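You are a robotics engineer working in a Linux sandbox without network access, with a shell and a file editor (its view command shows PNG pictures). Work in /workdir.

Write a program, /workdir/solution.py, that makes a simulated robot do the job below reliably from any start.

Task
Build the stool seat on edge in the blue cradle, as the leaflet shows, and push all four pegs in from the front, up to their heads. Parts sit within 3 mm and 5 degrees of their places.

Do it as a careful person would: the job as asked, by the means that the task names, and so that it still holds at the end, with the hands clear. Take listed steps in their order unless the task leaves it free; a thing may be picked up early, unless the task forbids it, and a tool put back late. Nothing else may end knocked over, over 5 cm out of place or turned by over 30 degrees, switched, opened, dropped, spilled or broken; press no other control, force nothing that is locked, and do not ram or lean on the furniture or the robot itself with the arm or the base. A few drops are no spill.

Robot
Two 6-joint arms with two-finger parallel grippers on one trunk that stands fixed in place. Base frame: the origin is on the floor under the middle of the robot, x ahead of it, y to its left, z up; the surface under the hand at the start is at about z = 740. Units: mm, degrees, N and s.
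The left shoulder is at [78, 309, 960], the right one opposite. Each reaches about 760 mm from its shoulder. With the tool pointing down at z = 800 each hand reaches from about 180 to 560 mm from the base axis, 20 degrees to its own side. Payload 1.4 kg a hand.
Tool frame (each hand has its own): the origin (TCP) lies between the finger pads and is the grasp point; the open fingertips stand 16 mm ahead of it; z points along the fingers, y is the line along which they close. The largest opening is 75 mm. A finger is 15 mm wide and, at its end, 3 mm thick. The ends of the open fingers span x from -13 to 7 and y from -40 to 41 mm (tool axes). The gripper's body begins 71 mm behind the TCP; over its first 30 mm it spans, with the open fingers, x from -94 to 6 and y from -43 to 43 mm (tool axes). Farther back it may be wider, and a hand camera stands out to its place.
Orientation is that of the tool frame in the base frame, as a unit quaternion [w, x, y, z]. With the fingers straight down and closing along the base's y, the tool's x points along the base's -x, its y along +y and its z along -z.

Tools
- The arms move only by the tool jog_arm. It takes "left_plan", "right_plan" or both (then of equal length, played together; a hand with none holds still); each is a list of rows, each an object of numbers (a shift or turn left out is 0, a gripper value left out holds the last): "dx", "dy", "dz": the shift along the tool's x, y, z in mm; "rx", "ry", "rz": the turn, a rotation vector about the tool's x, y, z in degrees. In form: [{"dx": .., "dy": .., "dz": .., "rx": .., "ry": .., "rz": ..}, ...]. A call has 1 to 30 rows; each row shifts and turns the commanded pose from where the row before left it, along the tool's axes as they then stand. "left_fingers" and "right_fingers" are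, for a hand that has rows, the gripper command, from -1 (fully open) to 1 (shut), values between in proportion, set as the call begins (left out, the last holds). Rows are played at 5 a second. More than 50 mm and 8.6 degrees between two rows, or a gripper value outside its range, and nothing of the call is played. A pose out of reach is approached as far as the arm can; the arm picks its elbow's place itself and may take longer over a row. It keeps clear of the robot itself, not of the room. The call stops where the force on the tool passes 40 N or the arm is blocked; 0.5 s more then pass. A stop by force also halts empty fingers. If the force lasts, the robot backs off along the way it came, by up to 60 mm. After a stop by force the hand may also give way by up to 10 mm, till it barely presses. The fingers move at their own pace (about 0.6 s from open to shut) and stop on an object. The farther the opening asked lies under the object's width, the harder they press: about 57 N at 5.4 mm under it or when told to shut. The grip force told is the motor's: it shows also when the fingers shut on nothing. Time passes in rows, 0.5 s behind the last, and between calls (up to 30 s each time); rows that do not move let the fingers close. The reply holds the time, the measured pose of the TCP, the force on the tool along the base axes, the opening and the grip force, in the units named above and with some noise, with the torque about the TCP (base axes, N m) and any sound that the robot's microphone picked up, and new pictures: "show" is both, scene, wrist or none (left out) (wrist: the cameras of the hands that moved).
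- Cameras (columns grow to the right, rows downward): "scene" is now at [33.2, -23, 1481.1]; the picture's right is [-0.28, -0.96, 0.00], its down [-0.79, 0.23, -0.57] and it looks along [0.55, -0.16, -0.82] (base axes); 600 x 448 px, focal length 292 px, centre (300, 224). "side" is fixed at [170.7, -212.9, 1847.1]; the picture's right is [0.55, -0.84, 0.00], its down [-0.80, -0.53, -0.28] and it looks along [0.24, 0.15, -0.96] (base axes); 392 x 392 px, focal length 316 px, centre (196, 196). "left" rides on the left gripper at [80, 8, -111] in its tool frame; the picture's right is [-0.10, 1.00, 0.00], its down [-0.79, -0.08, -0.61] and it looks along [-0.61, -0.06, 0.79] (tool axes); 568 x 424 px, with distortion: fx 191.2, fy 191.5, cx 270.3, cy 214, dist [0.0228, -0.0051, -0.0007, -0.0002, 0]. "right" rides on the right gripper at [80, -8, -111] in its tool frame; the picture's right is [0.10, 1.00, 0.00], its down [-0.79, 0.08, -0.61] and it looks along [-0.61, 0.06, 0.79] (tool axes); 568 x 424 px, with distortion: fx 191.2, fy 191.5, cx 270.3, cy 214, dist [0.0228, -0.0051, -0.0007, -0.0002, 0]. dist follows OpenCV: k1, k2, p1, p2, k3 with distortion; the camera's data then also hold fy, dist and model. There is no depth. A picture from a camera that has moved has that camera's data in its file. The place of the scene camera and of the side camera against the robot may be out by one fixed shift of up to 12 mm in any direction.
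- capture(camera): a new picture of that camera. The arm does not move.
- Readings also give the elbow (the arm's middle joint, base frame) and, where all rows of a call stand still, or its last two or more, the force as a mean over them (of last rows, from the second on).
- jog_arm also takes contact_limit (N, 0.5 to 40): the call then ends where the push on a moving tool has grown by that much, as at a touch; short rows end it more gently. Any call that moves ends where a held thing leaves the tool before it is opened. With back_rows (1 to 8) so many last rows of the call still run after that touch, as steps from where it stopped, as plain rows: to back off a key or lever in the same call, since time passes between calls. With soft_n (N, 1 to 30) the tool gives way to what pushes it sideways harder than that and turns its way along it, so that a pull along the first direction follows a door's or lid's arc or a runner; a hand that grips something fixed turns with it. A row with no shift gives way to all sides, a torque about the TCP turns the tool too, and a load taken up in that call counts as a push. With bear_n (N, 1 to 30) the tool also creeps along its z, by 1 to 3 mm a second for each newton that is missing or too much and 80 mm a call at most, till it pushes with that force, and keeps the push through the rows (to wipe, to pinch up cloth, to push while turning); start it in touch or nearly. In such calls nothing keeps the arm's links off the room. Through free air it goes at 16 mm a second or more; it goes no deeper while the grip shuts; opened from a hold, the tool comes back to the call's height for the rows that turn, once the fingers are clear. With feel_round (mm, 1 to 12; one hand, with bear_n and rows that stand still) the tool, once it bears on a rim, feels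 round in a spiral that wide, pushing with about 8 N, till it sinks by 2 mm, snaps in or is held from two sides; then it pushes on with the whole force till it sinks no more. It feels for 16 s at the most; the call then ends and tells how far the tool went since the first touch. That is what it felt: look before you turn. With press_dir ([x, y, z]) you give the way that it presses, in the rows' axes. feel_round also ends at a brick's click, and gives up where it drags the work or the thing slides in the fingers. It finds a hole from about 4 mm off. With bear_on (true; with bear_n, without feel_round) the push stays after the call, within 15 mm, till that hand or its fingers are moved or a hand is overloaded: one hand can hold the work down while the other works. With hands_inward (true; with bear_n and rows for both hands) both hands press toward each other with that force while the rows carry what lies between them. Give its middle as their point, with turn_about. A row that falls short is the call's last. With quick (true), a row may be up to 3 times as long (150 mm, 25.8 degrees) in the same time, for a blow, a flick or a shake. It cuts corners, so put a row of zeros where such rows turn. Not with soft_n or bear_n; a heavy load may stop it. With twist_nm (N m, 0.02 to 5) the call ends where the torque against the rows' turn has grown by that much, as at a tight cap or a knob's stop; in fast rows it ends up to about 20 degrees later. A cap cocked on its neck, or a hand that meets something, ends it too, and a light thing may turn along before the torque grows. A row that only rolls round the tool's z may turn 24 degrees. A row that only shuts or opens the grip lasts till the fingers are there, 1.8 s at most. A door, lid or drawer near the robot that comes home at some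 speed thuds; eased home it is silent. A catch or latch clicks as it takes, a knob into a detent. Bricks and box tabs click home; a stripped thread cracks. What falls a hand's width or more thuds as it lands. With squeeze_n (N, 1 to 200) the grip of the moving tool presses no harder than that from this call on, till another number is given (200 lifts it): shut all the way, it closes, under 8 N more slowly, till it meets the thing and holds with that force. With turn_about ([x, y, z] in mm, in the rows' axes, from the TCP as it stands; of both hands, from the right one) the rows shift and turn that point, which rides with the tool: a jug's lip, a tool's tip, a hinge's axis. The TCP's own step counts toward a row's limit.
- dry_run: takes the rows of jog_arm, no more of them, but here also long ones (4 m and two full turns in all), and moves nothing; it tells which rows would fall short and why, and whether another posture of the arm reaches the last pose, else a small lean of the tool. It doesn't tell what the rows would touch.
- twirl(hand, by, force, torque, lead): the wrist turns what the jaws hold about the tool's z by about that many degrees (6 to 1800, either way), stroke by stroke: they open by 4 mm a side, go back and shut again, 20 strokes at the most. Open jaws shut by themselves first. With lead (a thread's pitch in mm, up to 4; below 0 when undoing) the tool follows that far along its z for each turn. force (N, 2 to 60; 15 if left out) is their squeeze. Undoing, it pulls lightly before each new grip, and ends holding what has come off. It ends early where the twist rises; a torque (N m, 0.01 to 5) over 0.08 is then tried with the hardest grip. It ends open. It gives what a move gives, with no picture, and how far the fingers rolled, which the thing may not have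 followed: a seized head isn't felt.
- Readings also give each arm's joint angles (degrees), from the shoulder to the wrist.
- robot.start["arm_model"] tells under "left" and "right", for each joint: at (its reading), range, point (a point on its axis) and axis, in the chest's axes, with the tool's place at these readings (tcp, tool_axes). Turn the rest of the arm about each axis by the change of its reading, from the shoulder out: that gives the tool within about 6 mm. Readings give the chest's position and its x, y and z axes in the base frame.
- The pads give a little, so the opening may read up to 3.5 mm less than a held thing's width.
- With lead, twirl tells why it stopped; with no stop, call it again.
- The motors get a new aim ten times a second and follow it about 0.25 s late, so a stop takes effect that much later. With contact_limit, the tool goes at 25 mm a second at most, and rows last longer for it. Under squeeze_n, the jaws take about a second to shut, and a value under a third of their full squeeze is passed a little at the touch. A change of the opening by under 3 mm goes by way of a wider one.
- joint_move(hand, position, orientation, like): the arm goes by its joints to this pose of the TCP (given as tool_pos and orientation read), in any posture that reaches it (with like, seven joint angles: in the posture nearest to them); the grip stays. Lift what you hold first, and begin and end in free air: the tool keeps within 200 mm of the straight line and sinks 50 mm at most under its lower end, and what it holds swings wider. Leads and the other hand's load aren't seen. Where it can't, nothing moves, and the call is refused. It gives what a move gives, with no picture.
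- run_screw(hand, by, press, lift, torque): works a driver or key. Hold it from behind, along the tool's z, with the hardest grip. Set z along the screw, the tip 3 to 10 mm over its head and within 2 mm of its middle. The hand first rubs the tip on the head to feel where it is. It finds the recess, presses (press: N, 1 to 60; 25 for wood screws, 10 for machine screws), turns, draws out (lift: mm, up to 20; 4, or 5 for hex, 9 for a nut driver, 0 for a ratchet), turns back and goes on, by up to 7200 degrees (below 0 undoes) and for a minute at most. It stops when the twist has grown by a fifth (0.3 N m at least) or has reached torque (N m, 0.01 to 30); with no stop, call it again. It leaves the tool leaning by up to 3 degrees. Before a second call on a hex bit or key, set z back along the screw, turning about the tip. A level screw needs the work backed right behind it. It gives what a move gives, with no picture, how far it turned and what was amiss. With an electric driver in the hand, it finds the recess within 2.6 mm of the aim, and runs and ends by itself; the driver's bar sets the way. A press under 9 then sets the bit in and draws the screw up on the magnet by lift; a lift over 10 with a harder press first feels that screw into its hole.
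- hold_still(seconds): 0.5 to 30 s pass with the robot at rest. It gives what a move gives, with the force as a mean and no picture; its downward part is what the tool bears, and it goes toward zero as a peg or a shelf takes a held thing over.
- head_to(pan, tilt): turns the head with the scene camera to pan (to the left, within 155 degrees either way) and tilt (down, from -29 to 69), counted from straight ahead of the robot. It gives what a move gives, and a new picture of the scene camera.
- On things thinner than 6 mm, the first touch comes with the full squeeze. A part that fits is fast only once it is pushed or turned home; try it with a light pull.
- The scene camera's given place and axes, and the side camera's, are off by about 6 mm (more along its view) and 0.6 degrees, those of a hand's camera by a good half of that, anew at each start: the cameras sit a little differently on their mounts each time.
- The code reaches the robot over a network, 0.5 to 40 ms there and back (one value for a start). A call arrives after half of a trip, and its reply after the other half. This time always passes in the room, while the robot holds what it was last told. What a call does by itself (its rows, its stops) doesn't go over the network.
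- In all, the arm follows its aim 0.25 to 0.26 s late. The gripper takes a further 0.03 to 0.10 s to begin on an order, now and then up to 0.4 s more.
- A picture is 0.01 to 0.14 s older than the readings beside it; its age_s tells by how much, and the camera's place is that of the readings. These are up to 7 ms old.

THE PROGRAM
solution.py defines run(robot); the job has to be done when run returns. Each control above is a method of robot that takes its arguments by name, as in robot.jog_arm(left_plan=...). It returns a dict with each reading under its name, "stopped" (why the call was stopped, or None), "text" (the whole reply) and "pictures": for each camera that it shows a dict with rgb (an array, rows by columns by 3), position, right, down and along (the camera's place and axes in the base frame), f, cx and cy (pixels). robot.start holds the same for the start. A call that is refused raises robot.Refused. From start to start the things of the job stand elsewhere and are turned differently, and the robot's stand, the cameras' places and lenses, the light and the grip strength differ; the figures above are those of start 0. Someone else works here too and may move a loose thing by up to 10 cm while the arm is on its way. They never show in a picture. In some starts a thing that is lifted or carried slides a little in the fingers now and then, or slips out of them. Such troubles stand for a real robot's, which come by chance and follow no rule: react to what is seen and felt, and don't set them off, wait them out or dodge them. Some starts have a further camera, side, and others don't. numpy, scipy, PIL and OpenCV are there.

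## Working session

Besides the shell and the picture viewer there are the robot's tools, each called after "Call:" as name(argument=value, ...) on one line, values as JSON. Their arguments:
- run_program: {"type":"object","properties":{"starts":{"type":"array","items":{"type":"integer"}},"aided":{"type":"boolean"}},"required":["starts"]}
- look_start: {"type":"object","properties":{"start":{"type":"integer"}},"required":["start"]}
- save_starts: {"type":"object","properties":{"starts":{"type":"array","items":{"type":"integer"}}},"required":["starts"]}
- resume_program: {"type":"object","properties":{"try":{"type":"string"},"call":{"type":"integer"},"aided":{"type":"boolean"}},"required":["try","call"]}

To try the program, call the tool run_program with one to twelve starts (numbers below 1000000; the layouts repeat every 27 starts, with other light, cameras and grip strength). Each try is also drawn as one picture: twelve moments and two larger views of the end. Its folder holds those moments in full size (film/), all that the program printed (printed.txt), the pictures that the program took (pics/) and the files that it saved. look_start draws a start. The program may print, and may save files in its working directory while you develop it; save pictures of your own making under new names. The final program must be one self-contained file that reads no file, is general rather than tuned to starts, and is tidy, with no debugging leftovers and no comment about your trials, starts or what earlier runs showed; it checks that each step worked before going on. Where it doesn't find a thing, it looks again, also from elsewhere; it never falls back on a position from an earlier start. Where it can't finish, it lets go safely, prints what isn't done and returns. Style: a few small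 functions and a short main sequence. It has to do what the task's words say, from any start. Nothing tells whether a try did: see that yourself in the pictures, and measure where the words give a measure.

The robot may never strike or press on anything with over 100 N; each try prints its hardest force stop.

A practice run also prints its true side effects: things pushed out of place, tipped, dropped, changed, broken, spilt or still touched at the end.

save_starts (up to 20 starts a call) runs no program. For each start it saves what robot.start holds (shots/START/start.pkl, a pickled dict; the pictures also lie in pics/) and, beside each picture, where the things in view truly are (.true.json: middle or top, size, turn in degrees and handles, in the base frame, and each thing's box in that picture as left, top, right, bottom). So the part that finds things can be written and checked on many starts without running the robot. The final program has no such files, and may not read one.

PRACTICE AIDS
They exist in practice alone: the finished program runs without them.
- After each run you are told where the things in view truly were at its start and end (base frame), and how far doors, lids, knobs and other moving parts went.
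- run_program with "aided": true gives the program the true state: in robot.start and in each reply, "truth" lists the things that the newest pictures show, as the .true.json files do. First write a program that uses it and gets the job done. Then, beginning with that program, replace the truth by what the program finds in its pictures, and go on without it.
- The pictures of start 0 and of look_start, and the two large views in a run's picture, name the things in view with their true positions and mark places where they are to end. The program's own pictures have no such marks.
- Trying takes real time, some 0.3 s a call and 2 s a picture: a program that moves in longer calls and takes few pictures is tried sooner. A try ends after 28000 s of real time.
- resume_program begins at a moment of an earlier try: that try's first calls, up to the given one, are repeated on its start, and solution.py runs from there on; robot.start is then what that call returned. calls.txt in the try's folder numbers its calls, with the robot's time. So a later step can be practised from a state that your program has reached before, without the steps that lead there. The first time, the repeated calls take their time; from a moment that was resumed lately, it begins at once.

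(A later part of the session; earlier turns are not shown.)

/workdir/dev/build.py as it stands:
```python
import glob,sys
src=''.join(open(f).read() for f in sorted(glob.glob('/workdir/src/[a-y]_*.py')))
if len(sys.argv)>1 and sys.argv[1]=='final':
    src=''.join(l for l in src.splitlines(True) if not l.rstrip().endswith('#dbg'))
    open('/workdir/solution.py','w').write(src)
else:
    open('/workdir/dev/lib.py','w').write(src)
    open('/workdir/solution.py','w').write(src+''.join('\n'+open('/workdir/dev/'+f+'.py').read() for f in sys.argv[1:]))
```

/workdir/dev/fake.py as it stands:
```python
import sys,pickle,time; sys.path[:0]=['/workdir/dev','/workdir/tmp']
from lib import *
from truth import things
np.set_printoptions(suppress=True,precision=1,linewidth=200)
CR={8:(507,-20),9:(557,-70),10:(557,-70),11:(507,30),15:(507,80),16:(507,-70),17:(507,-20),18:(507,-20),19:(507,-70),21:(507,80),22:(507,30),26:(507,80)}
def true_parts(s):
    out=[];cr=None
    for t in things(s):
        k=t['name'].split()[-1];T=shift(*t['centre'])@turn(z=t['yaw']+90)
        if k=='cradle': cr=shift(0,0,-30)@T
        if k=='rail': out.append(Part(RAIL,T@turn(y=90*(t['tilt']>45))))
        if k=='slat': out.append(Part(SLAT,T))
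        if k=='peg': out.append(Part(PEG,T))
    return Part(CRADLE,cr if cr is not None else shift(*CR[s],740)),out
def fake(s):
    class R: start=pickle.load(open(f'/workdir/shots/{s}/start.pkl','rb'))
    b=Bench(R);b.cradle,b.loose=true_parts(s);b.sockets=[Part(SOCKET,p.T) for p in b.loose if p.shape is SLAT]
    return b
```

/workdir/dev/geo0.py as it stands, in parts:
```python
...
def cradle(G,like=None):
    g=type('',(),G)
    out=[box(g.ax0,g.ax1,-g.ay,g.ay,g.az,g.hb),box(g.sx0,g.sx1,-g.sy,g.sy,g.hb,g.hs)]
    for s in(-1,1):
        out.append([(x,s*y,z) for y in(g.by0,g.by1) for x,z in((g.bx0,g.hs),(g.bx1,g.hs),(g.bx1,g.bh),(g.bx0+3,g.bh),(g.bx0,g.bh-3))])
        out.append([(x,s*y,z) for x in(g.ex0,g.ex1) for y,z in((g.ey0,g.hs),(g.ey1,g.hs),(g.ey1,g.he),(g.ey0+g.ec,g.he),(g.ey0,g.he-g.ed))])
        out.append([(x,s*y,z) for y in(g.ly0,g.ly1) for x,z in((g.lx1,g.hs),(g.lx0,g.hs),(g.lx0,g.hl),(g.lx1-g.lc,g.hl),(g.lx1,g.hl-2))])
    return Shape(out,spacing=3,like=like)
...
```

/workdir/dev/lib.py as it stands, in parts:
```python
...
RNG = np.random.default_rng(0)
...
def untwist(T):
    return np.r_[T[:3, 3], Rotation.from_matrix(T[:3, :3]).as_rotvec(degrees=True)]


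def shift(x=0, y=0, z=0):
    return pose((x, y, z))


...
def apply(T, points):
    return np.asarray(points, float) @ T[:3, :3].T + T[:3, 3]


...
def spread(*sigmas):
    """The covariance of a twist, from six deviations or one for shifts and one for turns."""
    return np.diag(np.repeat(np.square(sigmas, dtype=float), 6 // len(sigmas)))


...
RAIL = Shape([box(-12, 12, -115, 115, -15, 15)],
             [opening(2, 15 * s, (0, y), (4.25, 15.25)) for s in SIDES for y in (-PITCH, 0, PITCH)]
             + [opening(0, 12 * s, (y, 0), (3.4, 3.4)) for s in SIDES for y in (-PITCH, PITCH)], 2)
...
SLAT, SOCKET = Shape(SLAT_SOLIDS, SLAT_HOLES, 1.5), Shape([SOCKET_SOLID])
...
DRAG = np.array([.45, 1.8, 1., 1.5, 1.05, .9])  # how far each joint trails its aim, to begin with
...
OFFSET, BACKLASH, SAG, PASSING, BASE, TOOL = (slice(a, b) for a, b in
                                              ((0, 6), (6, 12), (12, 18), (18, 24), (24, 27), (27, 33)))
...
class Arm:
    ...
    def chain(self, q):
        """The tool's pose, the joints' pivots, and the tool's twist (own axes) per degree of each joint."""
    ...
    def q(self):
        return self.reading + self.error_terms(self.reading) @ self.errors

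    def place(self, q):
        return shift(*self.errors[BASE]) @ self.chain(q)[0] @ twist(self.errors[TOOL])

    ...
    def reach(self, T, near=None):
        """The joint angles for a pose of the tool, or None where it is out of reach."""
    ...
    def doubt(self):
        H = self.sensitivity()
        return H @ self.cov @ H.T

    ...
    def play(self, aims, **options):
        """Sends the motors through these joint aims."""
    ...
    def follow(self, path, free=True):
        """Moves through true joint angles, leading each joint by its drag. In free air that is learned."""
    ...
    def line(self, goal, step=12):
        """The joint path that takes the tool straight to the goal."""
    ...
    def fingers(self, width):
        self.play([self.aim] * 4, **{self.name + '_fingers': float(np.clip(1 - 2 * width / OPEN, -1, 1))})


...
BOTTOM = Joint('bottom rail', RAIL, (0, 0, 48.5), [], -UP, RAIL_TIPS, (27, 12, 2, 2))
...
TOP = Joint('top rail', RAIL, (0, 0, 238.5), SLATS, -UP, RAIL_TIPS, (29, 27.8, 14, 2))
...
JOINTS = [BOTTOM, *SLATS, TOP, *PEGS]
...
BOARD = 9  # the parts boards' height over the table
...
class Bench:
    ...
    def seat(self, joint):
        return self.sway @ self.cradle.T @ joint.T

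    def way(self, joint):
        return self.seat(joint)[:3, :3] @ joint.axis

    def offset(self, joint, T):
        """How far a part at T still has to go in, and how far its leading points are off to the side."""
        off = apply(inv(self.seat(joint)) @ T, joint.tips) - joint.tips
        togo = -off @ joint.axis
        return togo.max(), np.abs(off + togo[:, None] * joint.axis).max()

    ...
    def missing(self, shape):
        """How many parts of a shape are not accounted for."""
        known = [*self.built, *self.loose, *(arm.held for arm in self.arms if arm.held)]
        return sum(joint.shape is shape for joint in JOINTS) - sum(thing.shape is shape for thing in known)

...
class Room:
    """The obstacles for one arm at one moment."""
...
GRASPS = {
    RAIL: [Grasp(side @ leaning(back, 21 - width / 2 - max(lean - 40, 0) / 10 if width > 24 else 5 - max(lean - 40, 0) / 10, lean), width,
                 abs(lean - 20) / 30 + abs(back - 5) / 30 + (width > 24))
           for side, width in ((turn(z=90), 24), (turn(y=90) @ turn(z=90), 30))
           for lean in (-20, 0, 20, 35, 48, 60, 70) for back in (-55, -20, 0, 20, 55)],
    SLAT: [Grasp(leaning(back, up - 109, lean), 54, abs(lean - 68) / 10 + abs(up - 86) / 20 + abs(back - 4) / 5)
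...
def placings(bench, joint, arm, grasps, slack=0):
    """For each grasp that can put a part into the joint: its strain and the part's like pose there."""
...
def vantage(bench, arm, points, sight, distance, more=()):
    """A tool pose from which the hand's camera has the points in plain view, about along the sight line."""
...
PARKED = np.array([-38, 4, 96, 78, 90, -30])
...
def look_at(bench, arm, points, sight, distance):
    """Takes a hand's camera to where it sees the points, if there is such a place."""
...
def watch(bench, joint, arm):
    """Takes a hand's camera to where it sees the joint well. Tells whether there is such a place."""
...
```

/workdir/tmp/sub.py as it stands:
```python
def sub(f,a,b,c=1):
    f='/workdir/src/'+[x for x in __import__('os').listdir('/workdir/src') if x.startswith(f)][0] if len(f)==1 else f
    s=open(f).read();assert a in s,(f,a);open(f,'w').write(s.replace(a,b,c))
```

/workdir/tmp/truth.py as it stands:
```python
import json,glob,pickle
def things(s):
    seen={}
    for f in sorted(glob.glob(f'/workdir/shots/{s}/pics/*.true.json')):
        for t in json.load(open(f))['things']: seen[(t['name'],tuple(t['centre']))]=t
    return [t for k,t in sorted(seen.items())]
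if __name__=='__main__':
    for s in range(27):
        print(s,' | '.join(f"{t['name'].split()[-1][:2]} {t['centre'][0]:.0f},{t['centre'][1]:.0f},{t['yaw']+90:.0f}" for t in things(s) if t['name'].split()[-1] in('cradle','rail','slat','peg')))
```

```bash
cd /workdir; PYTHONPATH=tmp python3 - <<'E'
from sub import sub
# drag model
sub('d','DRAG = np.array([.45, 1.8, 1., 1.5, 1.05, .9])','DRAG = np.array([.47, 1.4, 1.08, 1.3, 1.05, .87])')
sub('d','''        self.aim = self.reading.copy()
        self.mount''','''        self.aim, self.unsure = self.reading.copy(), UNSURE
        self.mount''')
sub('d','''RUN_UP = .8''','''UNSURE = .6  # the share of a surprise that is put down to the motors' aim, while that is poorly known
RUN_UP = .8''')
sub('d','''    def error_terms(self, q):
        """The matrix that turns the error parameters into errors of the joint angles."""
        T, _, J = self.chain(q)
        load = T[2, :3] @ (J[:3] + np.radians(np.cross(J[3:].T, [-40, 0, -90])).T) / 5
        return np.hstack([np.eye(6), np.diag(self.side), np.diag(load), np.eye(6), np.zeros((6, 9))])
''','''    def burden(self, q):
        """A measure of the hand's weight on each joint."""
        T, _, J = self.chain(q)
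        return T[2, :3] @ (J[:3] + np.radians(np.cross(J[3:].T, [-40, 0, -90])).T) / 5

    def error_terms(self, q):
        """The matrix that turns the error parameters into errors of the joint angles."""
        return np.hstack([np.eye(6), np.diag(self.side), np.diag(self.burden(q)), np.eye(6), np.zeros((6, 9))])

    def lead(self, q):
        """How far the motors must aim beyond where the joints are to stop; the shoulder drags more under a load."""
        burden = self.burden(q)
        return self.side * self.drag * np.r_[1, .2 + .64 * abs(burden[1]), np.ones(4)] + .14 * burden + self.bias
''')
sub('d','''aims.append(q - self.error_terms(q) @ self.errors + self.bias + side * self.drag)''','''aims.append(q - self.error_terms(q) @ self.errors + self.lead(q))''')
sub('d','''(self.aim - self.reading - self.bias - self.side * self.drag) * (run > .6)''','''(self.aim - self.reading - self.lead(path[-1])) * (run > .6)''')
sub('d','''                self.aim, self.bias = self.aim - self.bias - .6 * surprise, np.zeros(6)
            else:
                self.bias = np.clip(self.bias + .3 * surprise, -.5 * DRAG, .5 * DRAG)''','''                self.aim, self.bias = self.aim - self.unsure * (surprise + self.bias), .25 * surprise.clip(-1, 1)
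                self.unsure = max(.2, self.unsure / (1 + self.unsure))
            else:
                self.bias = np.clip(self.bias + .3 * surprise, -.6, .6)''')
sub('d','''            short = any('out of reach' in key for key in reply) and (np.abs(self.aim - self.reading) > DRAG + 3).any()
''','''            short = any('out of reach' in key for key in reply)
            self.unsure = UNSURE if short or reply['stopped'] else self.unsure
''')
sub('d','''            if reply['stopped'] or short:
''','''            if reply['stopped'] or short and (np.abs(self.aim - self.reading) > DRAG + 3).any():
''')
sub('d','''        self.play([self.reading + self.bias] * 2)
        self.side = np.zeros(6)''','''        self.side = np.zeros(6)
        self.play([self.reading + self.lead(self.q)] * 2)''')
# leeway
sub('d','''        """How far the joints are from the ends of their useful ranges."""
        reading = q - self.errors[OFFSET]
        return min((reading - self.limits[:, 0]).min(), (self.limits[:, 1] - reading).min()) - 2.5''','''        """How far the joints are from their ends, from a stretched elbow and from a wrist right over the shoulder."""
        reading, radius = q - self.errors[OFFSET], norm((self.chain(q)[1][3] - self.pivots[0])[:2])
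        return min(*reading - self.limits[:, 0] - 2.5, *self.limits[:, 1] - reading - 2.5, q[1] + 25, q[2] - 28, radius / 4 - 25)''')
sub('g','max(0, 55 - q[2], q[2] - 140) / 10','max(0, q[2] - 140) / 10')
# rooms for looking
sub('g','''def vantage(bench, arm, points, sight, distance, more=()):''','''def vantage(bench, room, points, sight, distance):''')
sub('g','''    spot, room, options = np.mean(points, 0), Room(bench, arm, more), []''','''    arm, spot, options = room.arm, np.mean(points, 0), []''')
sub('h','''def look_at(bench, arm, points, sight, distance):
    """Takes a hand's camera to where it sees the points, if there is such a place."""
''','''def look_at(bench, room, points, sight, distance):
    """Takes a hand's camera to where it sees the points, if there is such a place in its room."""
    arm = room.arm
''')
sub('h','vantage(bench, arm, points, sight, distance)','vantage(bench, room, points, sight, distance)')
sub('h','''        if look_at(bench, arm, points, bench.cradle.T[:3, :3] @ (.35, RNG.normal() * .15 * (number > 1) + .2 * (y == 230), -1), 320):
''','''        sight = bench.cradle.T[:3, :3] @ (.35, RNG.normal() * .15 * (number > 1) + .2 * (number == 0), -1)
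        floor = BOARD + 210 * (bench.missing(SLAT) > 0)  # a slat that is not found yet may stand anywhere
        if look_at(bench, Room(bench, arm, floor=floor), points, sight, 320):
''')
sub('i','''    seat = bench.seat(joint)
    points''','''    seat, room = bench.seat(joint), Room(bench, arm)
    room.balls = np.vstack([room.balls + np.r_[ahead * bench.way(joint), 5] for ahead in (0, 28, 56)])  # the other's stroke
    points''')
sub('i','look_at(bench, arm, apply(seat, points - (13','look_at(bench, room, apply(seat, points - (13')
sub('i','look_at(bench, arm, apply(seat, points), seat','look_at(bench, room, apply(seat, points), seat')
# transient correction by the other eye
sub('h','''def track_load(bench, arm, view, doubt=0):
    """Corrects the pose of the part in a hand by a view; it may have slid in the fingers."""
''','''def fit_load(bench, arm, view, doubt=0):
    """The fit of the part in a hand to a view; it may have slid in the fingers."""
''')
sub('h','''    if fit.found:
        arm.grip, arm.grip_cov''','''    return fit


def track_load(bench, arm, view):
    """Corrects the pose of the part in a hand by a view from that hand. Tells whether it shows."""
    fit = fit_load(bench, arm, view)
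    if fit.found:
        arm.grip, arm.grip_cov''')
sub('i','''    """Looks at the held part and at what it is to go into; gives how far it has to go, and how far it is off."""''',
'''    """Looks at the held part and at what it is to go into.

    Gives how far it has to go, how far it is off, and by what angle the work has given way. Where
    the other hand sees the two otherwise than this one, the work is taken to stand accordingly.
    """''')
sub('i','''            seen |= track_load(bench, arm, view, arm.doubt() + spread(1.2, .6))
''','''            fit = fit_load(bench, arm, view, arm.doubt() + spread(1.2, .6))
            if fit.found:
                bench.sway, seen = arm.T @ arm.grip @ inv(fit.T) @ bench.sway, True
''')
sub('i','''    return bench.offset(joint, arm.T @ arm.grip)


def short_of''','''    return *bench.offset(joint, arm.T @ arm.grip), norm(untwist(sways[-1])[3:])


def short_of''')
sub('i','before, (togo, aside) = togo','before, (togo, aside, lean) = togo')
sub('i','norm(untwist(bench.sway)[3:]) > 3.5','lean > 3.5')
sub('i','''    eyes = [arm]
    if joint is not BOTTOM and watch(bench, joint, other):
        eyes = [other] if joint is TOP else [arm, other]
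''','''    eyes = [arm, other] if joint is not BOTTOM and watch(bench, joint, other) else [arm]
''')
sub('i','along @ fit.cov @ along < 1:','along @ fit.cov @ along < 2.5:')
sub('e','(23.2, 13, 8, 1.8)','(23.2, 15, 8, 1.8)')
E
sleep 420; cat tmp/sv_a.txt | grep -c MISS;  wc -l tmp/sv_?.txt
```

```text
14
36 tmp/sv_a.txt
```

```bash
cd /workdir; export OMP_NUM_THREADS=1 OPENBLAS_NUM_THREADS=1; python3 dev/build.py dbg; time python3 tmp/plan.py; wc -l tmp/sv_?.txt
```

```text
0 28s LR:r0+0 LR:l2+0 LR:l0+0 LR:l0+1 LR:r0>5+0 LR:r0+1 R:r0+0 LR:l0+0 R:r1+0 rrrrrrrrr
1 26s LR:r0+0 LR:l3+0 LR:l1+0 LR:l0+0 LR:r0>5+0 LR:l0+1 LR:r0+0 LR:l0+0 LR:r0+0 llrrrlrlr
2 31s LR:r0+0 LR:l4+0 LR:l1+0 LR:l0+1 LR:r0>4+0 LR:r0+0 R:r0+0 LR:l0+0 R:r0+1 rrrrrrrrr
3 22s R:r0+0 LR:l0+0 LR:l0+0 L:l0+2 R:r1+2 R:r0+0 :l0LAY LR:r0LAY :NOPICK rrrrrrrr
4 32s LR:r0+0 LR:l3+0 LR:l1+0 LR:l0+0 LR:r0>6+2 L:l0+0 LR:l0+0 LR:l1+0 LR:r0+0 lllllllll
5 34s LR:r0+0 LR:r1+0 LR:l0+0 LR:l0+1 LR:r0>4+0 LR:r0+0 R:r0+0 LR:l0+0 R:r0+0 rrrrrrrrr
6 27s LR:r0+0 LR:l4+0 LR:l1+0 LR:l0+0 LR:r0>2+1 LR:l0+0 LR:r0+0 LR:l0+0 LR:r1+0 llrrrlrlr
7 25s LR:r0+0 LR:l5+0 LR:l1+0 LR:l0+0 LR:r0>5+0 LR:l0+0 LR:r0+0 LR:l0+0 LR:r1+0 llrrrlrlr
8 23s LR:r0+0 LR:l2+0 LR:l0+0 LR:l0+0 LR:r0>4+0 LR:l0+0 LR:r0+0 LR:l0+0 LR:r0+0 llrrrlrlr
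9 30s LR:r0+0 LR:l2+0 LR:l0+0 LR:l0+0 L:r0>6>4>6LOOP LR:l0+0 R:r0+0 LR:l0+0 R:r0+0 rlrrrlrlr
10 29s LR:r0+0 LR:l3+0 LR:l0+0 LR:l0+0 LR:r0>8+1 LR:r0+0 R:r0+0 LR:l0+0 R:r0+0 rlrrrlrlr
11 29s LR:r0+0 LR:l3+0 LR:l1+0 LR:l0+0 LR:r0>3+0 L:l0+0 LR:r0+0 LR:r0+0 LR:l1+0 rllrllrlr
12 29s LR:r0+0 LR:l2+0 LR:l0+0 LR:l0+0 LR:r0>5+0 LR:l0+0 LR:r0+0 LR:l0+0 LR:r1+0 llrrrlrlr
13 28s LR:r0+0 LR:l4+0 LR:l1+0 LR:l0+0 LR:r0>4+0 LR:l0+0 LR:r0+0 LR:l0+0 LR:r0+0 llrrllrlr
14 24s LR:r0+0 LR:l4+0 LR:l1+0 LR:l0+0 LR:r0>5+0 LR:l0+0 R:r0+0 LR:l1+0 LR:r1+0 rlrrrlrlr
15 22s LR:r0+0 LR:l3+0 LR:l0+0 LR:l0+0 LR:r1>5+0 L:l0+0 LR:l0+0 LR:l1+0 LR:r0+0 lllllllll
16 19s LR:r0+0 LR:l5+0 LR:l2+0 LR:l0+0 LR:r0>5+1 LR:r0+0 R:r0+0 LR:l0+0 LR:r0+0 rlrrrlrlr
17 20s LR:r0+0 LR:r2+0 LR:l1+0 LR:l0+0 LR:r0>5+0 LR:l0+0 LR:r0+0 LR:l0+0 LR:r0+0 rlrrllrlr
18 22s LR:r0+0 LR:l3+0 LR:l1+0 LR:l0+0 LR:r0>4+0 LR:l0+0 LR:r0+0 LR:r0+0 LR:l1+0 llrrrlrlr
19 26s LR:r0+0 LR:r1+0 LR:l2+0 LR:l0+0 LR:l0>5+1 LR:l0+0 R:r0+0 LR:l0+0 LR:r1+0 rlrrrlrlr
20 24s LR:r0+0 LR:l3+0 LR:l1+0 LR:l0+0 LR:r1>4+0 LR:l0+0 LR:r0+0 LR:r0+0 LR:l1+0 llrrllrlr
21 22s LR:r0+0 LR:l5+0 LR:l1+0 LR:l0+0 LR:r0>4+1 L:l0+0 LR:r0+0 LR:l0+0 LR:l1+0 lllllllll
22 20s LR:r0+0 LR:l1+0 LR:l0+0 LR:l0+0 LR:r0>3+0 L:l0+0 LR:l0+0 LR:r0+0 LR:r0+0 rllrrlrlr
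23 20s LR:r0+0 LR:l3+0 LR:l0+0 LR:l0+0 LR:r0>4+0 LR:l0+0 LR:r0+0 LR:r0+0 LR:l0+0 rlrrllrlr
24 19s LR:r0+0 LR:l5+0 LR:l1+0 LR:l0+0 LR:r0>4+0 LR:l0+1 LR:r0+0 LR:l0+0 LR:r1+0 llrrrlrlr
25 21s LR:r0+0 LR:l4+0 LR:l1+0 LR:l0+0 LR:r0>6+1 LR:l0+0 LR:r0+0 LR:l0+0 LR:r1+0 rlrrrlrlr
26 20s LR:r0+0 LR:l4+0 LR:l1+0 LR:l0+0 LR:r0>4+1 L:l0+0 LR:r0+0 LR:l0+0 LR:l2+0 lllllllll
48 tmp/sv_a.txt
real	5m40.893s
user	5m35.269s
sys	0m0.396s
```

```bash
cd /workdir; export OMP_NUM_THREADS=1 OPENBLAS_NUM_THREADS=1; PYTHONPATH=tmp python3 - <<'E'
from sub import sub
sub('d','q[1] + 25, q[2] - 28, radius / 4 - 25)','q[1] + 25, 2 * q[2] - 50, radius / 4 - 25)')
sub('g','max(0, q[2] - 140) / 10','max(0, 55 - q[2], q[2] - 140) / 10')
E
python3 dev/build.py dbg; python3 tmp/plan.py 9 10 9 10; cat tmp/sv_a.txt | grep -B2 "MISS\|!" | cut -c1-200 | tail -40
```

```text
9 21s LR:r0+0 LR:l2+0 LR:l0+0 LR:l0+1 LR:r0>8+2 LR:l0+0 R:r0+0 LR:l0+0 R:r0+0 rlrrrlrlr
10 23s LR:r0+0 LR:l3+0 LR:l0+0 LR:l0+1 LR:r0>8+2 LR:r0+0 R:r0+0 LR:l0+0 R:r0+0 rlrrrlrlr
9 24s LR:r0+0 LR:l2+0 LR:l0+0 LR:l0+1 LR:r0>9LAY LR:l0+0 R:r0+0 LR:l0+0 R:r0+0 rlrrrlrlr
10 24s LR:r0+0 LR:l3+0 LR:l0+0 LR:l0+1 LR:r0>9LAY LR:r0+0 R:r0+0 LR:l0+0 R:r0+0 rlrrrlrlr
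   3 p0.42/2,1 p0.47/2,0 p0.52/1,1 p0.66/1,1 r0.68/2,2 r0.72/1,2 s0.44/6,8 s0.63/2,1 s0.70/3,1 
   5 !P0.47/162,99 !S0.48/43,11 p0.45/1,1 p0.47/2,1 p0.52/1,1 r0.69/1,2 r0.72/1,2 s0.52/2,1 s0.59/3,1 MISS sp
29 
   3 p0.37/3,0 p0.44/2,1 p0.52/2,1 r0.36/7,7 r0.59/4,1 s0.38/5,2 s0.44/2,3 s0.57/3,1 MISS p 
   5 !R0.40/2,15 !S0.38/52,23 !S0.39/107,22 p0.41/2,0 p0.50/1,1 r0.81/4,1 s0.44/3,1 MISS rsspp
30 
   3 p0.33/2,0 p0.34/2,0 p0.38/2,0 r0.34/3,1 r0.53/2,2 s0.47/3,1 s0.63/5,1 s0.69/4,2 MISS p 
   5 !P0.31/28,9 r0.32/3,1 r0.49/2,2 s0.39/13,11 s0.53/4,2 s0.55/5,1 MISS pppp
--
   5 p0.43/1,0 p0.47/2,0 p0.49/1,0 p0.63/3,0 r0.40/7,3 r0.72/1,2 s0.52/14,2 s0.53/3,2 s0.66/5,1
32 
   3 p0.33/2,1 p0.48/1,1 p0.51/2,1 r0.59/4,2 r0.79/1,1 s0.51/3,2 s0.55/3,2 s0.57/4,2 MISS p 
   5 !P0.34/41,13 !S0.48/47,13 p0.37/1,1 p0.41/2,0 p0.54/3,1 r0.57/2,1 r0.71/1,2 s0.45/3,2 s0.53/4,2 MISS sp
--
   5 p0.34/2,1 p0.45/1,1 p0.49/1,0 p0.55/1,0 r0.70/1,1 r0.72/1,5 s0.57/2,2 s0.60/3,1 s0.64/4,2
34 
   3 !P0.63/22,2 !S0.39/23,2 !S0.46/24,3 !S0.59/21,2 p0.40/5,12 p0.55/4,1 r0.61/4,1 r0.72/4,3 MISS ssspp 
   5 !P0.55/22,2 !S0.38/73,28 !S0.40/24,3 !S0.59/21,2 p0.42/2,1 p0.51/3,0 r0.57/5,1 r0.66/4,3 MISS ssspp
35 
   3 p0.52/2,1 p0.54/3,1 p0.60/1,1 r0.71/1,2 r0.72/6,4 s0.43/1,4 s0.46/2,4 s0.56/3,1 MISS p 
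--
   5 p0.46/2,1 p0.50/2,0 p0.53/1,0 p0.70/1,1 r0.57/2,1 r0.64/2,1 s0.38/3,1 s0.42/5,3 s0.66/4,2
37 
   3 !P0.38/73,16 !P0.51/57,9 !R0.53/18,6 !S0.65/44,3 p0.45/12,2 p0.58/15,2 r0.66/14,4 s0.38/1,1 MISS rsspp 
   5 !P0.36/67,9 !P0.39/44,39 !P0.62/17,2 !R0.51/18,6 !R0.63/18,2 !S0.33/722,18 !S0.55/44,3 p0.45/12,2 s0.35/1,1 MISS rrssppp
38 
   3 !P0.40/80,9 !P0.55/73,8 p0.47/2,0 p0.57/2,0 r0.56/2,2 r0.80/2,2 s0.39/1,2 s0.41/2,1 s0.45/2,1 MISS pp 
   5 !P0.41/80,9 !P0.51/73,8 !S0.50/72,8 p0.50/2,1 p0.59/1,0 r0.55/2,2 r0.80/2,2 s0.37/1,2 s0.39/2,1 MISS spp
39 
   3 p0.50/1,1 p0.62/2,1 r0.58/1,2 r0.66/1,1 s0.50/1,2 s0.50/3,1 s0.58/3,2 MISS pp 
   5 p0.41/2,1 p0.55/1,1 p0.58/2,1 p0.62/2,0 r0.57/1,2 r0.64/1,1 s0.47/1,2 s0.50/2,1 s0.54/4,3
41 
   3 p0.38/2,0 p0.46/2,1 r0.68/1,3 r0.70/2,1 s0.47/2,2 s0.50/2,3 s0.53/4,2 MISS pp 
--
   5 p0.44/2,1 p0.47/2,1 p0.58/2,1 p0.59/0,1 r0.52/5,2 r0.76/2,1 s0.58/2,2 s0.58/3,2 s0.58/4,1
43 
   3 p0.39/1,3 p0.46/2,1 p0.47/2,0 r0.57/2,1 r0.67/3,1 s0.45/4,2 s0.50/3,2 s0.62/5,1 MISS p 
   5 p0.37/1,3 p0.42/1,0 p0.48/2,0 r0.62/3,1 r0.68/2,1 s0.46/3,2 s0.51/2,2 s0.59/5,1 MISS p
44 
   3 p0.36/1,1 p0.42/2,0 r0.70/0,6 r0.71/2,2 s0.54/4,2 s0.57/2,1 s0.64/4,1 MISS pp 
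```

```bash
cd /workdir; export OMP_NUM_THREADS=1 OPENBLAS_NUM_THREADS=1; cat > tmp/p9.py <<'E'
import sys;sys.path[:0]=['/workdir/dev','/workdir/tmp']
from fake import *
b=fake(int(sys.argv[1]))
for a in b.arms: a.reading=PARKED.astype(float)
for j in JOINTS[:4]: b.built[j]=0
b.loose=[p for p in b.loose if p.shape is not SLAT]
print(b.cradle.T[:3,3])
for a in b.arms:
    P=placings(b,TOP,a,GRASPS[RAIL])
    for g,(c,S) in sorted(P.items(),key=lambda x:x[1][0]+x[0].cost)[:8]:
        T=b.seat(TOP)@S@g.T;i=GRASPS[RAIL].index(g)
        print(a.name,round(c,1),round(g.cost,1),g.width,(-20,0,20,35,48,60,70)[i//5%7],(-55,-20,0,20,55)[i%5],a.reach(T).round(),a.reach(shift(z=54)@T).round(),T[:3,3].round(),T[:3,2].round(1))
E
python3 tmp/p9.py 9; python3 tmp/p9.py 13
```

```text
[557. -70. 740.]
left 3.7 3.3 24 70 55 [ 19.  51.  51.  36.  27. -44.] [ 19.  55.  31.  52.  27. -44.] [557. -15. 980.] [-0.  -0.9 -0.3]
right 4.6 1.8 24 70 0 [ 10.  50.  51.  54.  22. -62.] [ 10.  55.  28.  71.  22. -62.] [557. -70. 980.] [ 0.   0.9 -0.3]
[507. -20. 740.]
left 0.0 1.8 24 70 0 [ 22.  37.  76.  22.  29. -41.] [ 22.  36.  65.  33.  29. -41.] [507. -20. 980.] [-0.  -0.9 -0.3]
left 0.2 2.2 24 70 20 [ 20.  36.  77.  24.  28. -44.] [ 20.  35.  66.  36.  28. -44.] [507.   0. 980.] [-0.  -0.9 -0.3]
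left 1.1 1.5 24 60 0 [ 24.  41.  61.  42.  38. -48.] [ 24.  44.  44.  57.  38. -48.] [507. -20. 982.] [-0.  -0.9 -0.5]
left 0.8 1.8 24 60 20 [ 22.  40.  63.  44.  36. -51.] [ 22.  42.  47.  58.  36. -51.] [507.   0. 982.] [-0.  -0.9 -0.5]
left 0.7 3.0 24 60 55 [ 18.  38.  66.  48.  34. -57.] [ 18.  40.  50.  62.  34. -57.] [507.  35. 982.] [-0.  -0.9 -0.5]
left 0.4 3.3 24 70 55 [ 15.  35.  78.  31.  25. -51.] [ 15.  34.  66.  43.  25. -51.] [507.  35. 980.] [-0.  -0.9 -0.3]
right 0.6 1.5 24 60 0 [ 19.  39.  65.  46.  35. -55.] [ 19.  41.  49.  60.  35. -55.] [507. -20. 982.] [ 0.   0.9 -0.5]
right 0.3 1.8 24 70 0 [ 17.  35.  77.  28.  26. -48.] [ 17.  35.  66.  40.  26. -48.] [507. -20. 980.] [ 0.   0.9 -0.3]
right 0.7 1.8 24 60 20 [ 17.  38.  66.  49.  34. -58.] [ 17.  40.  50.  63.  34. -58.] [507. -40. 982.] [ 0.   0.9 -0.5]
right 0.5 2.2 24 70 20 [ 15.  35.  78.  32.  25. -52.] [ 15.  34.  66.  44.  25. -52.] [507. -40. 980.] [ 0.   0.9 -0.3]
right 0.7 3.3 24 70 55 [ 11.  35.  76.  42.  23. -61.] [ 11.  35.  64.  54.  23. -61.] [507. -75. 980.] [ 0.   0.9 -0.3]
right 1.3 3.0 24 60 55 [ 13.  37.  66.  55.  32. -65.] [ 13.  39.  50.  69.  32. -65.] [507. -75. 982.] [ 0.   0.9 -0.5]
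```

```bash
cd /workdir; export OMP_NUM_THREADS=1 OPENBLAS_NUM_THREADS=1; PYTHONPATH=tmp python3 - <<'E'
from sub import sub
sub('d','q[1] + 25, 2 * q[2] - 50, radius / 4 - 25)','q[1] + 25, 2 * q[2] - 34, radius / 4 - 25)')
sub('d','''        """Takes the hand clear of what it works on, as far as it reaches."""
        offset, self.way_out = self.way_out, None
        for share in (1, .7, .4) if offset is not None else ():
            goal = shift(*share * offset) @ self.T
            if self.reach(goal, self.q) is not None:
                return self.follow(self.line(goal, 4), free=False)
''','''        """Takes the hand clear of what it works on, as far as it reaches with the elbow still bent."""
        offset, self.way_out = self.way_out, None
        for share, bend in ((1, 35), (.8, 30), (.6, 0), (.4, 0)) if offset is not None else ():
            goal = shift(*share * offset) @ self.T
            q = self.reach(goal, self.q)
            if q is not None and q[2] > bend:
                return self.follow(self.line(goal, 4), free=False)
''')
E
python3 dev/build.py dbg; python3 tmp/plan.py 9 10 9 10; wc -l tmp/sv_?.txt
```

```text
9 23s LR:r0+0 LR:l2+0 LR:l0+0 LR:l0+1 LR:r0>7+2 LR:l0+0 R:r0+0 LR:l0+0 R:r0+0 rlrrrlrlr
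10 24s LR:r0+0 LR:l3+0 LR:l0+0 LR:l0+1 LR:r0>7+2 LR:r0+0 R:r0+0 LR:l0+0 R:r0+0 rlrrrlrlr
9 24s LR:r0+0 LR:l2+0 LR:l0+0 LR:l0+1 LR:r0>8LAY LR:l0+0 R:r0+0 LR:l0+0 R:r0+0 rlrrrlrlr
10 26s LR:r0+0 LR:l3+0 LR:l0+0 LR:l0+1 LR:r0>8LAY LR:r0+0 R:r0+0 LR:l0+0 R:r0+0 rlrrrlrlr
60 tmp/sv_a.txt
```

Call:
run_program(starts=[72,73,74,75,76,77,78,90], aided=true)

```text
start 72: the program ran to its end; ended at 1016 s after 465 calls; force stops 0; side effects: none; picture: runs/043_start72/film.png
truly, at the start (base frame, mm): seat slat middle [430.0, 323.0, 859.0], turned -100.0 degrees; seat slat middle [509.0, 309.0, 859.0], turned -100.0 degrees; seat slat middle [587.0, 294.0, 859.0], turned -100.0 degrees; mortised rail middle [521.0, -300.0, 764.0], turned 1.0 degrees; square peg middle [440.0, 209.0, 756.0], turned -100.0 degrees; square peg middle [471.0, -231.0, 756.0], turned -89.0 degrees; mortised rail middle [506.0, -437.0, 762.0], turned -64.0 degrees; square peg middle [538.0, 191.0, 756.0], turned -100.0 degrees; square peg middle [571.0, -230.0, 756.0], turned -89.0 degrees; parts board middle [521.0, -295.0, 744.0], turned -89.0 degrees; parts board middle [501.0, 264.0, 759.0], turned -100.0 degrees
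truly, at the end (base frame, mm): seat slat middle [507.0, 51.0, 884.0], turned -90.0 degrees; seat slat middle [507.0, -21.0, 884.0], turned -90.0 degrees; seat slat middle [507.0, -93.0, 884.0], turned -90.0 degrees; mortised rail middle [424.0, -296.0, 764.0], turned 111.0 degrees; square peg middle [440.0, 209.0, 756.0], turned -100.0 degrees; square peg middle [471.0, -231.0, 756.0], turned -89.0 degrees; mortised rail middle [507.0, -20.0, 789.0], turned 90.0 degrees; square peg middle [538.0, 191.0, 756.0], turned -100.0 degrees; square peg middle [571.0, -230.0, 756.0], turned -89.0 degrees; parts board middle [500.0, 264.0, 759.0], turned -100.0 degrees; parts board middle [521.0, -295.0, 744.0], turned -89.0 degrees
survey 3 p0.37 p0.39 p0.39 p0.45 r0.43 r0.56 s0.54 s0.55 s0.65
br 0.3; ls -0.4; ms 0.5; rs 0.2; top rail: the part did not go in
top rail: the part cannot be lined up
top rail: the part cannot be lined up
top rail: the part did not go in
top rail: the part cannot be lined up
top rail: the part cannot be lined up
Not done: top rail, left peg of the top rail, right peg of the top rail, left peg of the bottom rail, right peg of the bottom rail.

start 73: the program ran to its end; ended at 939 s after 391 calls; force stops 0; side effects: none; picture: runs/043_start73/film.png
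truly, at the start (base frame, mm): seat slat middle [383.0, 252.0, 859.0], turned -84.0 degrees; seat slat middle [462.0, 260.0, 859.0], turned -84.0 degrees; seat slat middle [542.0, 268.0, 859.0], turned -84.0 degrees; mortised rail middle [375.0, -210.0, 763.0], turned 73.0 degrees; square peg middle [424.0, 146.0, 756.0], turned -84.0 degrees; square peg middle [443.0, -273.0, 756.0], turned -96.0 degrees; mortised rail middle [451.0, -494.0, 760.0], turned -37.0 degrees; square peg middle [524.0, 156.0, 756.0], turned -84.0 degrees; square peg middle [542.0, -283.0, 756.0], turned -96.0 degrees; parts board middle [467.0, 216.0, 759.0], turned -84.0 degrees; seat cradle middle [507.0, -70.0, 770.0], turned -90.0 degrees; parts board middle [486.0, -343.0, 744.0], turned -96.0 degrees
truly, at the end (base frame, mm): seat slat middle [508.0, 2.0, 884.0], turned -90.0 degrees; seat slat middle [508.0, -70.0, 884.0], turned -90.0 degrees; seat slat middle [508.0, -142.0, 884.0], turned -90.0 degrees; mortised rail middle [508.0, -70.0, 789.0], turned 90.0 degrees; square peg middle [496.0, 2.0, 789.0], turned -90.0 degrees; square peg middle [496.0, -142.0, 789.0], turned -90.0 degrees; mortised rail middle [508.0, -69.0, 979.0], turned 90.0 degrees; square peg middle [496.0, 2.0, 979.0], turned -90.0 degrees; square peg middle [496.0, -141.0, 979.0], turned -90.0 degrees; parts board middle [486.0, -343.0, 744.0], turned -96.0 degrees; parts board middle [466.0, 214.0, 759.0], turned -83.0 degrees
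survey 3 p0.34 p0.38 p0.41 p0.57 r0.66 r0.84 s0.44 s0.50 s0.63
br -0.1; ls 2.4; ms 0.5; rs 1.7; tr -0.3; lptr 7.3; lptr -0.1; rptr 7.0; rptr 0.6; lpbr 5.6; lpbr 0.2; rpbr 5.0; rpbr 0.8; The seat is built and all four pegs are home.

start 74: the program ran to its end; ended at 1463 s after 571 calls; force stops 0; side effects: none; picture: runs/043_start74/film.png
truly, at the start (base frame, mm): seat slat middle [427.0, 336.0, 859.0], turned -99.0 degrees; seat slat middle [506.0, 324.0, 859.0], turned -99.0 degrees; seat slat middle [585.0, 312.0, 859.0], turned -99.0 degrees; mortised rail middle [383.0, -270.0, 764.0], turned 93.0 degrees; square peg middle [441.0, 223.0, 756.0], turned -99.0 degrees; square peg middle [462.0, -230.0, 756.0], turned -89.0 degrees; mortised rail middle [480.0, -461.0, 755.0], turned 26.0 degrees; square peg middle [540.0, 208.0, 756.0], turned -99.0 degrees; square peg middle [562.0, -228.0, 756.0], turned -89.0 degrees; parts board middle [513.0, -294.0, 744.0], turned -89.0 degrees; parts board middle [500.0, 280.0, 759.0], turned -99.0 degrees
truly, at the end (base frame, mm): seat slat middle [508.0, 52.0, 884.0], turned -90.0 degrees; seat slat middle [508.0, -19.0, 884.0], turned -90.0 degrees; seat slat middle [508.0, -92.0, 884.0], turned -90.0 degrees; mortised rail middle [508.0, -20.0, 789.0], turned 90.0 degrees; square peg middle [496.0, -92.0, 789.0], turned -90.0 degrees; square peg middle [496.0, -92.0, 979.0], turned -90.0 degrees; mortised rail middle [508.0, -19.0, 979.0], turned 90.0 degrees; square peg middle [497.0, 52.0, 789.0], turned -90.0 degrees; square peg middle [496.0, 53.0, 979.0], turned -91.0 degrees; parts board middle [499.0, 280.0, 759.0], turned -99.0 degrees; parts board middle [513.0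, -294.0, 744.0], turned -89.0 degrees
survey 4 p0.34 p0.48 p0.57 p0.64 r0.46 r0.69 s0.45 s0.48 s0.61
bottom rail: the part is not where it was
survey 5 p0.45 p0.46 p0.52 p0.56 r0.41 r0.60 s0.46 s0.46 s0.64
br 1.3; ls -0.9; ms 0.0; rs 0.9; top rail: the part did not go in
tr 0.2; survey 6 p0.38 p0.43 p0.46 p0.58
lptr 5.9; lptr -0.2; rptr 6.7; rptr 0.4; lpbr 5.5; left peg of the bottom rail: the part does not go home
lpbr 1.7; survey 5 p0.55
rpbr 6.1; rpbr 1.4; The seat is built and all four pegs are home.

start 75: the program ran to its end; ended at 1487 s after 596 calls; force stops 0; side effects: none; picture: runs/043_start75/film.png
truly, at the start (base frame, mm): seat slat middle [388.0, 399.0, 859.0], turned -81.0 degrees; seat slat middle [468.0, 411.0, 859.0], turned -81.0 degrees; seat slat middle [547.0, 423.0, 859.0], turned -81.0 degrees; mortised rail middle [521.0, -254.0, 764.0], turned -16.0 degrees; square peg middle [435.0, 295.0, 756.0], turned -81.0 degrees; square peg middle [492.0, -173.0, 756.0], turned -106.0 degrees; mortised rail middle [451.0, -302.0, 764.0], turned -21.0 degrees; square peg middle [534.0, 310.0, 756.0], turned -81.0 degrees; square peg middle [588.0, -200.0, 756.0], turned -106.0 degrees; parts board middle [474.0, 367.0, 759.0], turned -81.0 degrees; parts board middle [522.0, -249.0, 744.0], turned -106.0 degrees
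truly, at the end (base frame, mm): seat slat middle [534.0, 154.0, 884.0], turned -97.0 degrees; seat slat middle [526.0, 83.0, 884.0], turned -97.0 degrees; seat slat middle [517.0, 12.0, 884.0], turned -97.0 degrees; mortised rail middle [525.0, 83.0, 789.0], turned 83.0 degrees; square peg middle [505.0, 13.0, 789.0], turned -97.0 degrees; square peg middle [523.0, 156.0, 979.0], turned -98.0 degrees; mortised rail middle [525.0, 83.0, 979.0], turned 83.0 degrees; square peg middle [522.0, 156.0, 789.0], turned -97.0 degrees; square peg middle [505.0, 13.0, 979.0], turned -98.0 degrees; parts board middle [474.0, 367.0, 759.0], turned -81.0 degrees; parts board middle [522.0, -249.0, 744.0], turned -106.0 degrees
survey 7 p0.46 p0.49 p0.56 r0.59 r0.67 s0.50 s0.53 s0.65
br -0.1; ls 0.2; ms 0.5; rs -0.5; tr 1.3; lptr 7.6; lptr -0.0; rptr 5.7; rptr 0.9; lpbr 8.3; left peg of the bottom rail: the part is not to be seen in its joint
survey 3 p0.40 p0.61
left peg of the bottom rail: the part cannot be lined up
survey 5 p0.36 p0.59
lpbr 3.6; lpbr 0.8; rpbr 4.4; rpbr 0.6; The seat is built and all four pegs are home.

start 76: the program ran to its end; ended at 1077 s after 437 calls; force stops 0; side effects: none; picture: runs/043_start76/film.png
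truly, at the start (base frame, mm): seat slat middle [466.0, 386.0, 859.0], turned -93.0 degrees; seat slat middle [546.0, 382.0, 859.0], turned -93.0 degrees; seat slat middle [626.0, 378.0, 859.0], turned -93.0 degrees; mortised rail middle [620.0, -229.0, 764.0], turned -173.0 degrees; square peg middle [491.0, 275.0, 756.0], turned -93.0 degrees; square peg middle [452.0, -209.0, 756.0], turned -83.0 degrees; mortised rail middle [563.0, -350.0, 764.0], turned 7.0 degrees; square peg middle [590.0, 270.0, 756.0], turned -93.0 degrees; square peg middle [551.0, -197.0, 756.0], turned -83.0 degrees; parts board middle [509.0, -268.0, 744.0], turned -83.0 degrees; parts board middle [543.0, 337.0, 759.0], turned -93.0 degrees
truly, at the end (base frame, mm): seat slat middle [508.0, 102.0, 884.0], turned -90.0 degrees; seat slat middle [508.0, 30.0, 884.0], turned -90.0 degrees; seat slat middle [508.0, -42.0, 884.0], turned -90.0 degrees; mortised rail middle [508.0, 29.0, 789.0], turned -90.0 degrees; square peg middle [496.0, 102.0, 789.0], turned -90.0 degrees; square peg middle [496.0, -42.0, 789.0], turned -90.0 degrees; mortised rail middle [508.0, 30.0, 979.0], turned 90.0 degrees; square peg middle [496.0, 102.0, 979.0], turned -89.0 degrees; square peg middle [496.0, -42.0, 979.0], turned -90.0 degrees; parts board middle [509.0, -268.0, 744.0], turned -83.0 degrees; parts board middle [543.0, 337.0, 759.0], turned -93.0 degrees
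survey 3 p0.42 p0.45 p0.47 p0.63 r0.56 r0.70 s0.47 s0.53 s0.55
br -0.3; ls 0.7; ms 0.2; rs 2.1; tr 0.2; lptr 7.4; lptr 0.4; rptr 8.2; rptr -0.1; lpbr 4.3; left peg of the bottom rail: the part does not go home
lpbr 0.3; survey 3 p0.40
rpbr 3.6; rpbr 1.0; The seat is built and all four pegs are home.

start 77: the program ran to its end; ended at 1199 s after 511 calls; force stops 0; side effects: none; picture: runs/043_start77/film.png
truly, at the start (base frame, mm): seat slat middle [435.0, 323.0, 859.0], turned -79.0 degrees; seat slat middle [514.0, 338.0, 859.0], turned -79.0 degrees; seat slat middle [592.0, 354.0, 859.0], turned -79.0 degrees; mortised rail middle [509.0, -340.0, 764.0], turned -11.0 degrees; square peg middle [487.0, 221.0, 756.0], turned -79.0 degrees; square peg middle [474.0, -261.0, 756.0], turned -101.0 degrees; mortised rail middle [433.0, -385.0, 764.0], turned -18.0 degrees; square peg middle [585.0, 240.0, 756.0], turned -79.0 degrees; square peg middle [572.0, -281.0, 756.0], turned -101.0 degrees; seat cradle middle [507.0, -20.0, 770.0], turned -90.0 degrees; parts board middle [510.0, -335.0, 744.0], turned -101.0 degrees; parts board middle [523.0, 294.0, 759.0], turned -79.0 degrees
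truly, at the end (base frame, mm): seat slat middle [508.0, 52.0, 884.0], turned -90.0 degrees; seat slat middle [508.0, -20.0, 884.0], turned -90.0 degrees; seat slat middle [508.0, -92.0, 884.0], turned -90.0 degrees; mortised rail middle [507.0, -20.0, 789.0], turned 90.0 degrees; square peg middle [496.0, 52.0, 789.0], turned -90.0 degrees; square peg middle [496.0, -92.0, 789.0], turned -90.0 degrees; mortised rail middle [507.0, -20.0, 979.0], turned 90.0 degrees; square peg middle [495.0, 52.0, 979.0], turned -90.0 degrees; square peg middle [496.0, -92.0, 979.0], turned -91.0 degrees; parts board middle [510.0, -335.0, 744.0], turned -101.0 degrees; parts board middle [522.0, 294.0, 759.0], turned -79.0 degrees
survey 3 p0.36 p0.37 p0.48 p0.57 r0.66 r0.70 s0.48 s0.53 s0.64
br -0.2; ls 1.9; ms 0.9; rs -0.1; top rail: the right hand does not reach far enough
top rail: the right hand does not reach far enough
top rail: the part cannot be lined up
top rail: the part cannot be lined up
tr 0.2; survey 5 p0.46 p0.46 p0.52 p0.60
lptr 6.5; lptr -0.1; rptr 6.3; rptr 0.3; lpbr 5.4; lpbr 0.6; rpbr 4.5; rpbr 0.8; The seat is built and all four pegs are home.

start 78: the program ran to its end; ended at 974 s after 417 calls; force stops 0; side effects: none; picture: runs/043_start78/film.png
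truly, at the start (base frame, mm): seat slat middle [401.0, 310.0, 859.0], turned -76.0 degrees; seat slat middle [478.0, 330.0, 859.0], turned -76.0 degrees; seat slat middle [556.0, 350.0, 859.0], turned -76.0 degrees; mortised rail middle [482.0, -342.0, 764.0], turned -3.0 degrees; square peg middle [458.0, 211.0, 756.0], turned -76.0 degrees; square peg middle [436.0, -270.0, 756.0], turned -93.0 degrees; mortised rail middle [466.0, -437.0, 764.0], turned 161.0 degrees; square peg middle [555.0, 236.0, 756.0], turned -76.0 degrees; square peg middle [536.0, -275.0, 756.0], turned -93.0 degrees; parts board middle [482.0, -337.0, 744.0], turned -93.0 degrees; parts board middle [489.0, 286.0, 759.0], turned -76.0 degrees
truly, at the end (base frame, mm): seat slat middle [508.0, 52.0, 884.0], turned -90.0 degrees; seat slat middle [508.0, -20.0, 884.0], turned -90.0 degrees; seat slat middle [508.0, -92.0, 884.0], turned -90.0 degrees; mortised rail middle [508.0, -20.0, 789.0], turned 90.0 degrees; square peg middle [496.0, 52.0, 979.0], turned -90.0 degrees; square peg middle [496.0, -92.0, 789.0], turned -90.0 degrees; mortised rail middle [508.0, -19.0, 979.0], turned -90.0 degrees; square peg middle [496.0, 52.0, 789.0], turned -90.0 degrees; square peg middle [496.0, -91.0, 979.0], turned -90.0 degrees; parts board middle [482.0, -337.0, 744.0], turned -93.0 degrees; parts board middle [489.0, 286.0, 759.0], turned -75.0 degrees
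survey 3 p0.39 p0.41 p0.63 p0.65 r0.57 r0.72 s0.46 s0.50 s0.68
br 0.2; ls 1.1; ms -0.0; rs -0.1; tr 0.1; lptr 3.6; lptr 0.1; rptr 7.0; rptr 0.9; lpbr 6.3; lpbr 0.9; rpbr 4.8; rpbr 0.7; The seat is built and all four pegs are home.

start 90: the program ran to its end; ended at 984 s after 411 calls; force stops 0; side effects: none; picture: runs/043_start90/film.png
truly, at the start (base frame, mm): seat slat middle [460.0, 286.0, 859.0], turned -95.0 degrees; seat slat middle [540.0, 279.0, 859.0], turned -95.0 degrees; seat slat middle [619.0, 273.0, 859.0], turned -95.0 degrees; mortised rail middle [507.0, -342.0, 764.0], turned 0.0 degrees; square peg middle [481.0, 174.0, 756.0], turned -95.0 degrees; square peg middle [458.0, -272.0, 756.0], turned -90.0 degrees; mortised rail middle [507.0, -410.0, 764.0], turned 0.0 degrees; square peg middle [580.0, 165.0, 756.0], turned -95.0 degrees; square peg middle [558.0, -272.0, 756.0], turned -90.0 degrees; parts board middle [507.0, -337.0, 744.0], turned -90.0 degrees; parts board middle [536.0, 235.0, 759.0], turned -95.0 degrees
truly, at the end (base frame, mm): seat slat middle [558.0, 2.0, 884.0], turned -90.0 degrees; seat slat middle [558.0, -70.0, 884.0], turned -90.0 degrees; seat slat middle [558.0, -142.0, 884.0], turned -90.0 degrees; mortised rail middle [558.0, -70.0, 979.0], turned 90.0 degrees; square peg middle [546.0, 2.0, 789.0], turned -90.0 degrees; square peg middle [546.0, -142.0, 789.0], turned -90.0 degrees; mortised rail middle [558.0, -70.0, 789.0], turned 90.0 degrees; square peg middle [546.0, 2.0, 979.0], turned -90.0 degrees; square peg middle [546.0, -142.0, 979.0], turned -92.0 degrees; parts board middle [507.0, -337.0, 744.0], turned -90.0 degrees; parts board middle [535.0,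 235.0, 759.0], turned -95.0 degrees
survey 3 p0.37 p0.41 p0.45 p0.64 r0.63 r0.77 s0.56 s0.66 s0.73
br 0.1; ls 1.0; ms -1.3; rs 0.0; tr 0.3; lptr 3.6; lptr 0.4; rptr 3.6; rptr 0.2; lpbr 4.8; lpbr 0.8; rpbr 7.6; rpbr 1.8; The seat is built and all four pegs are home.
```

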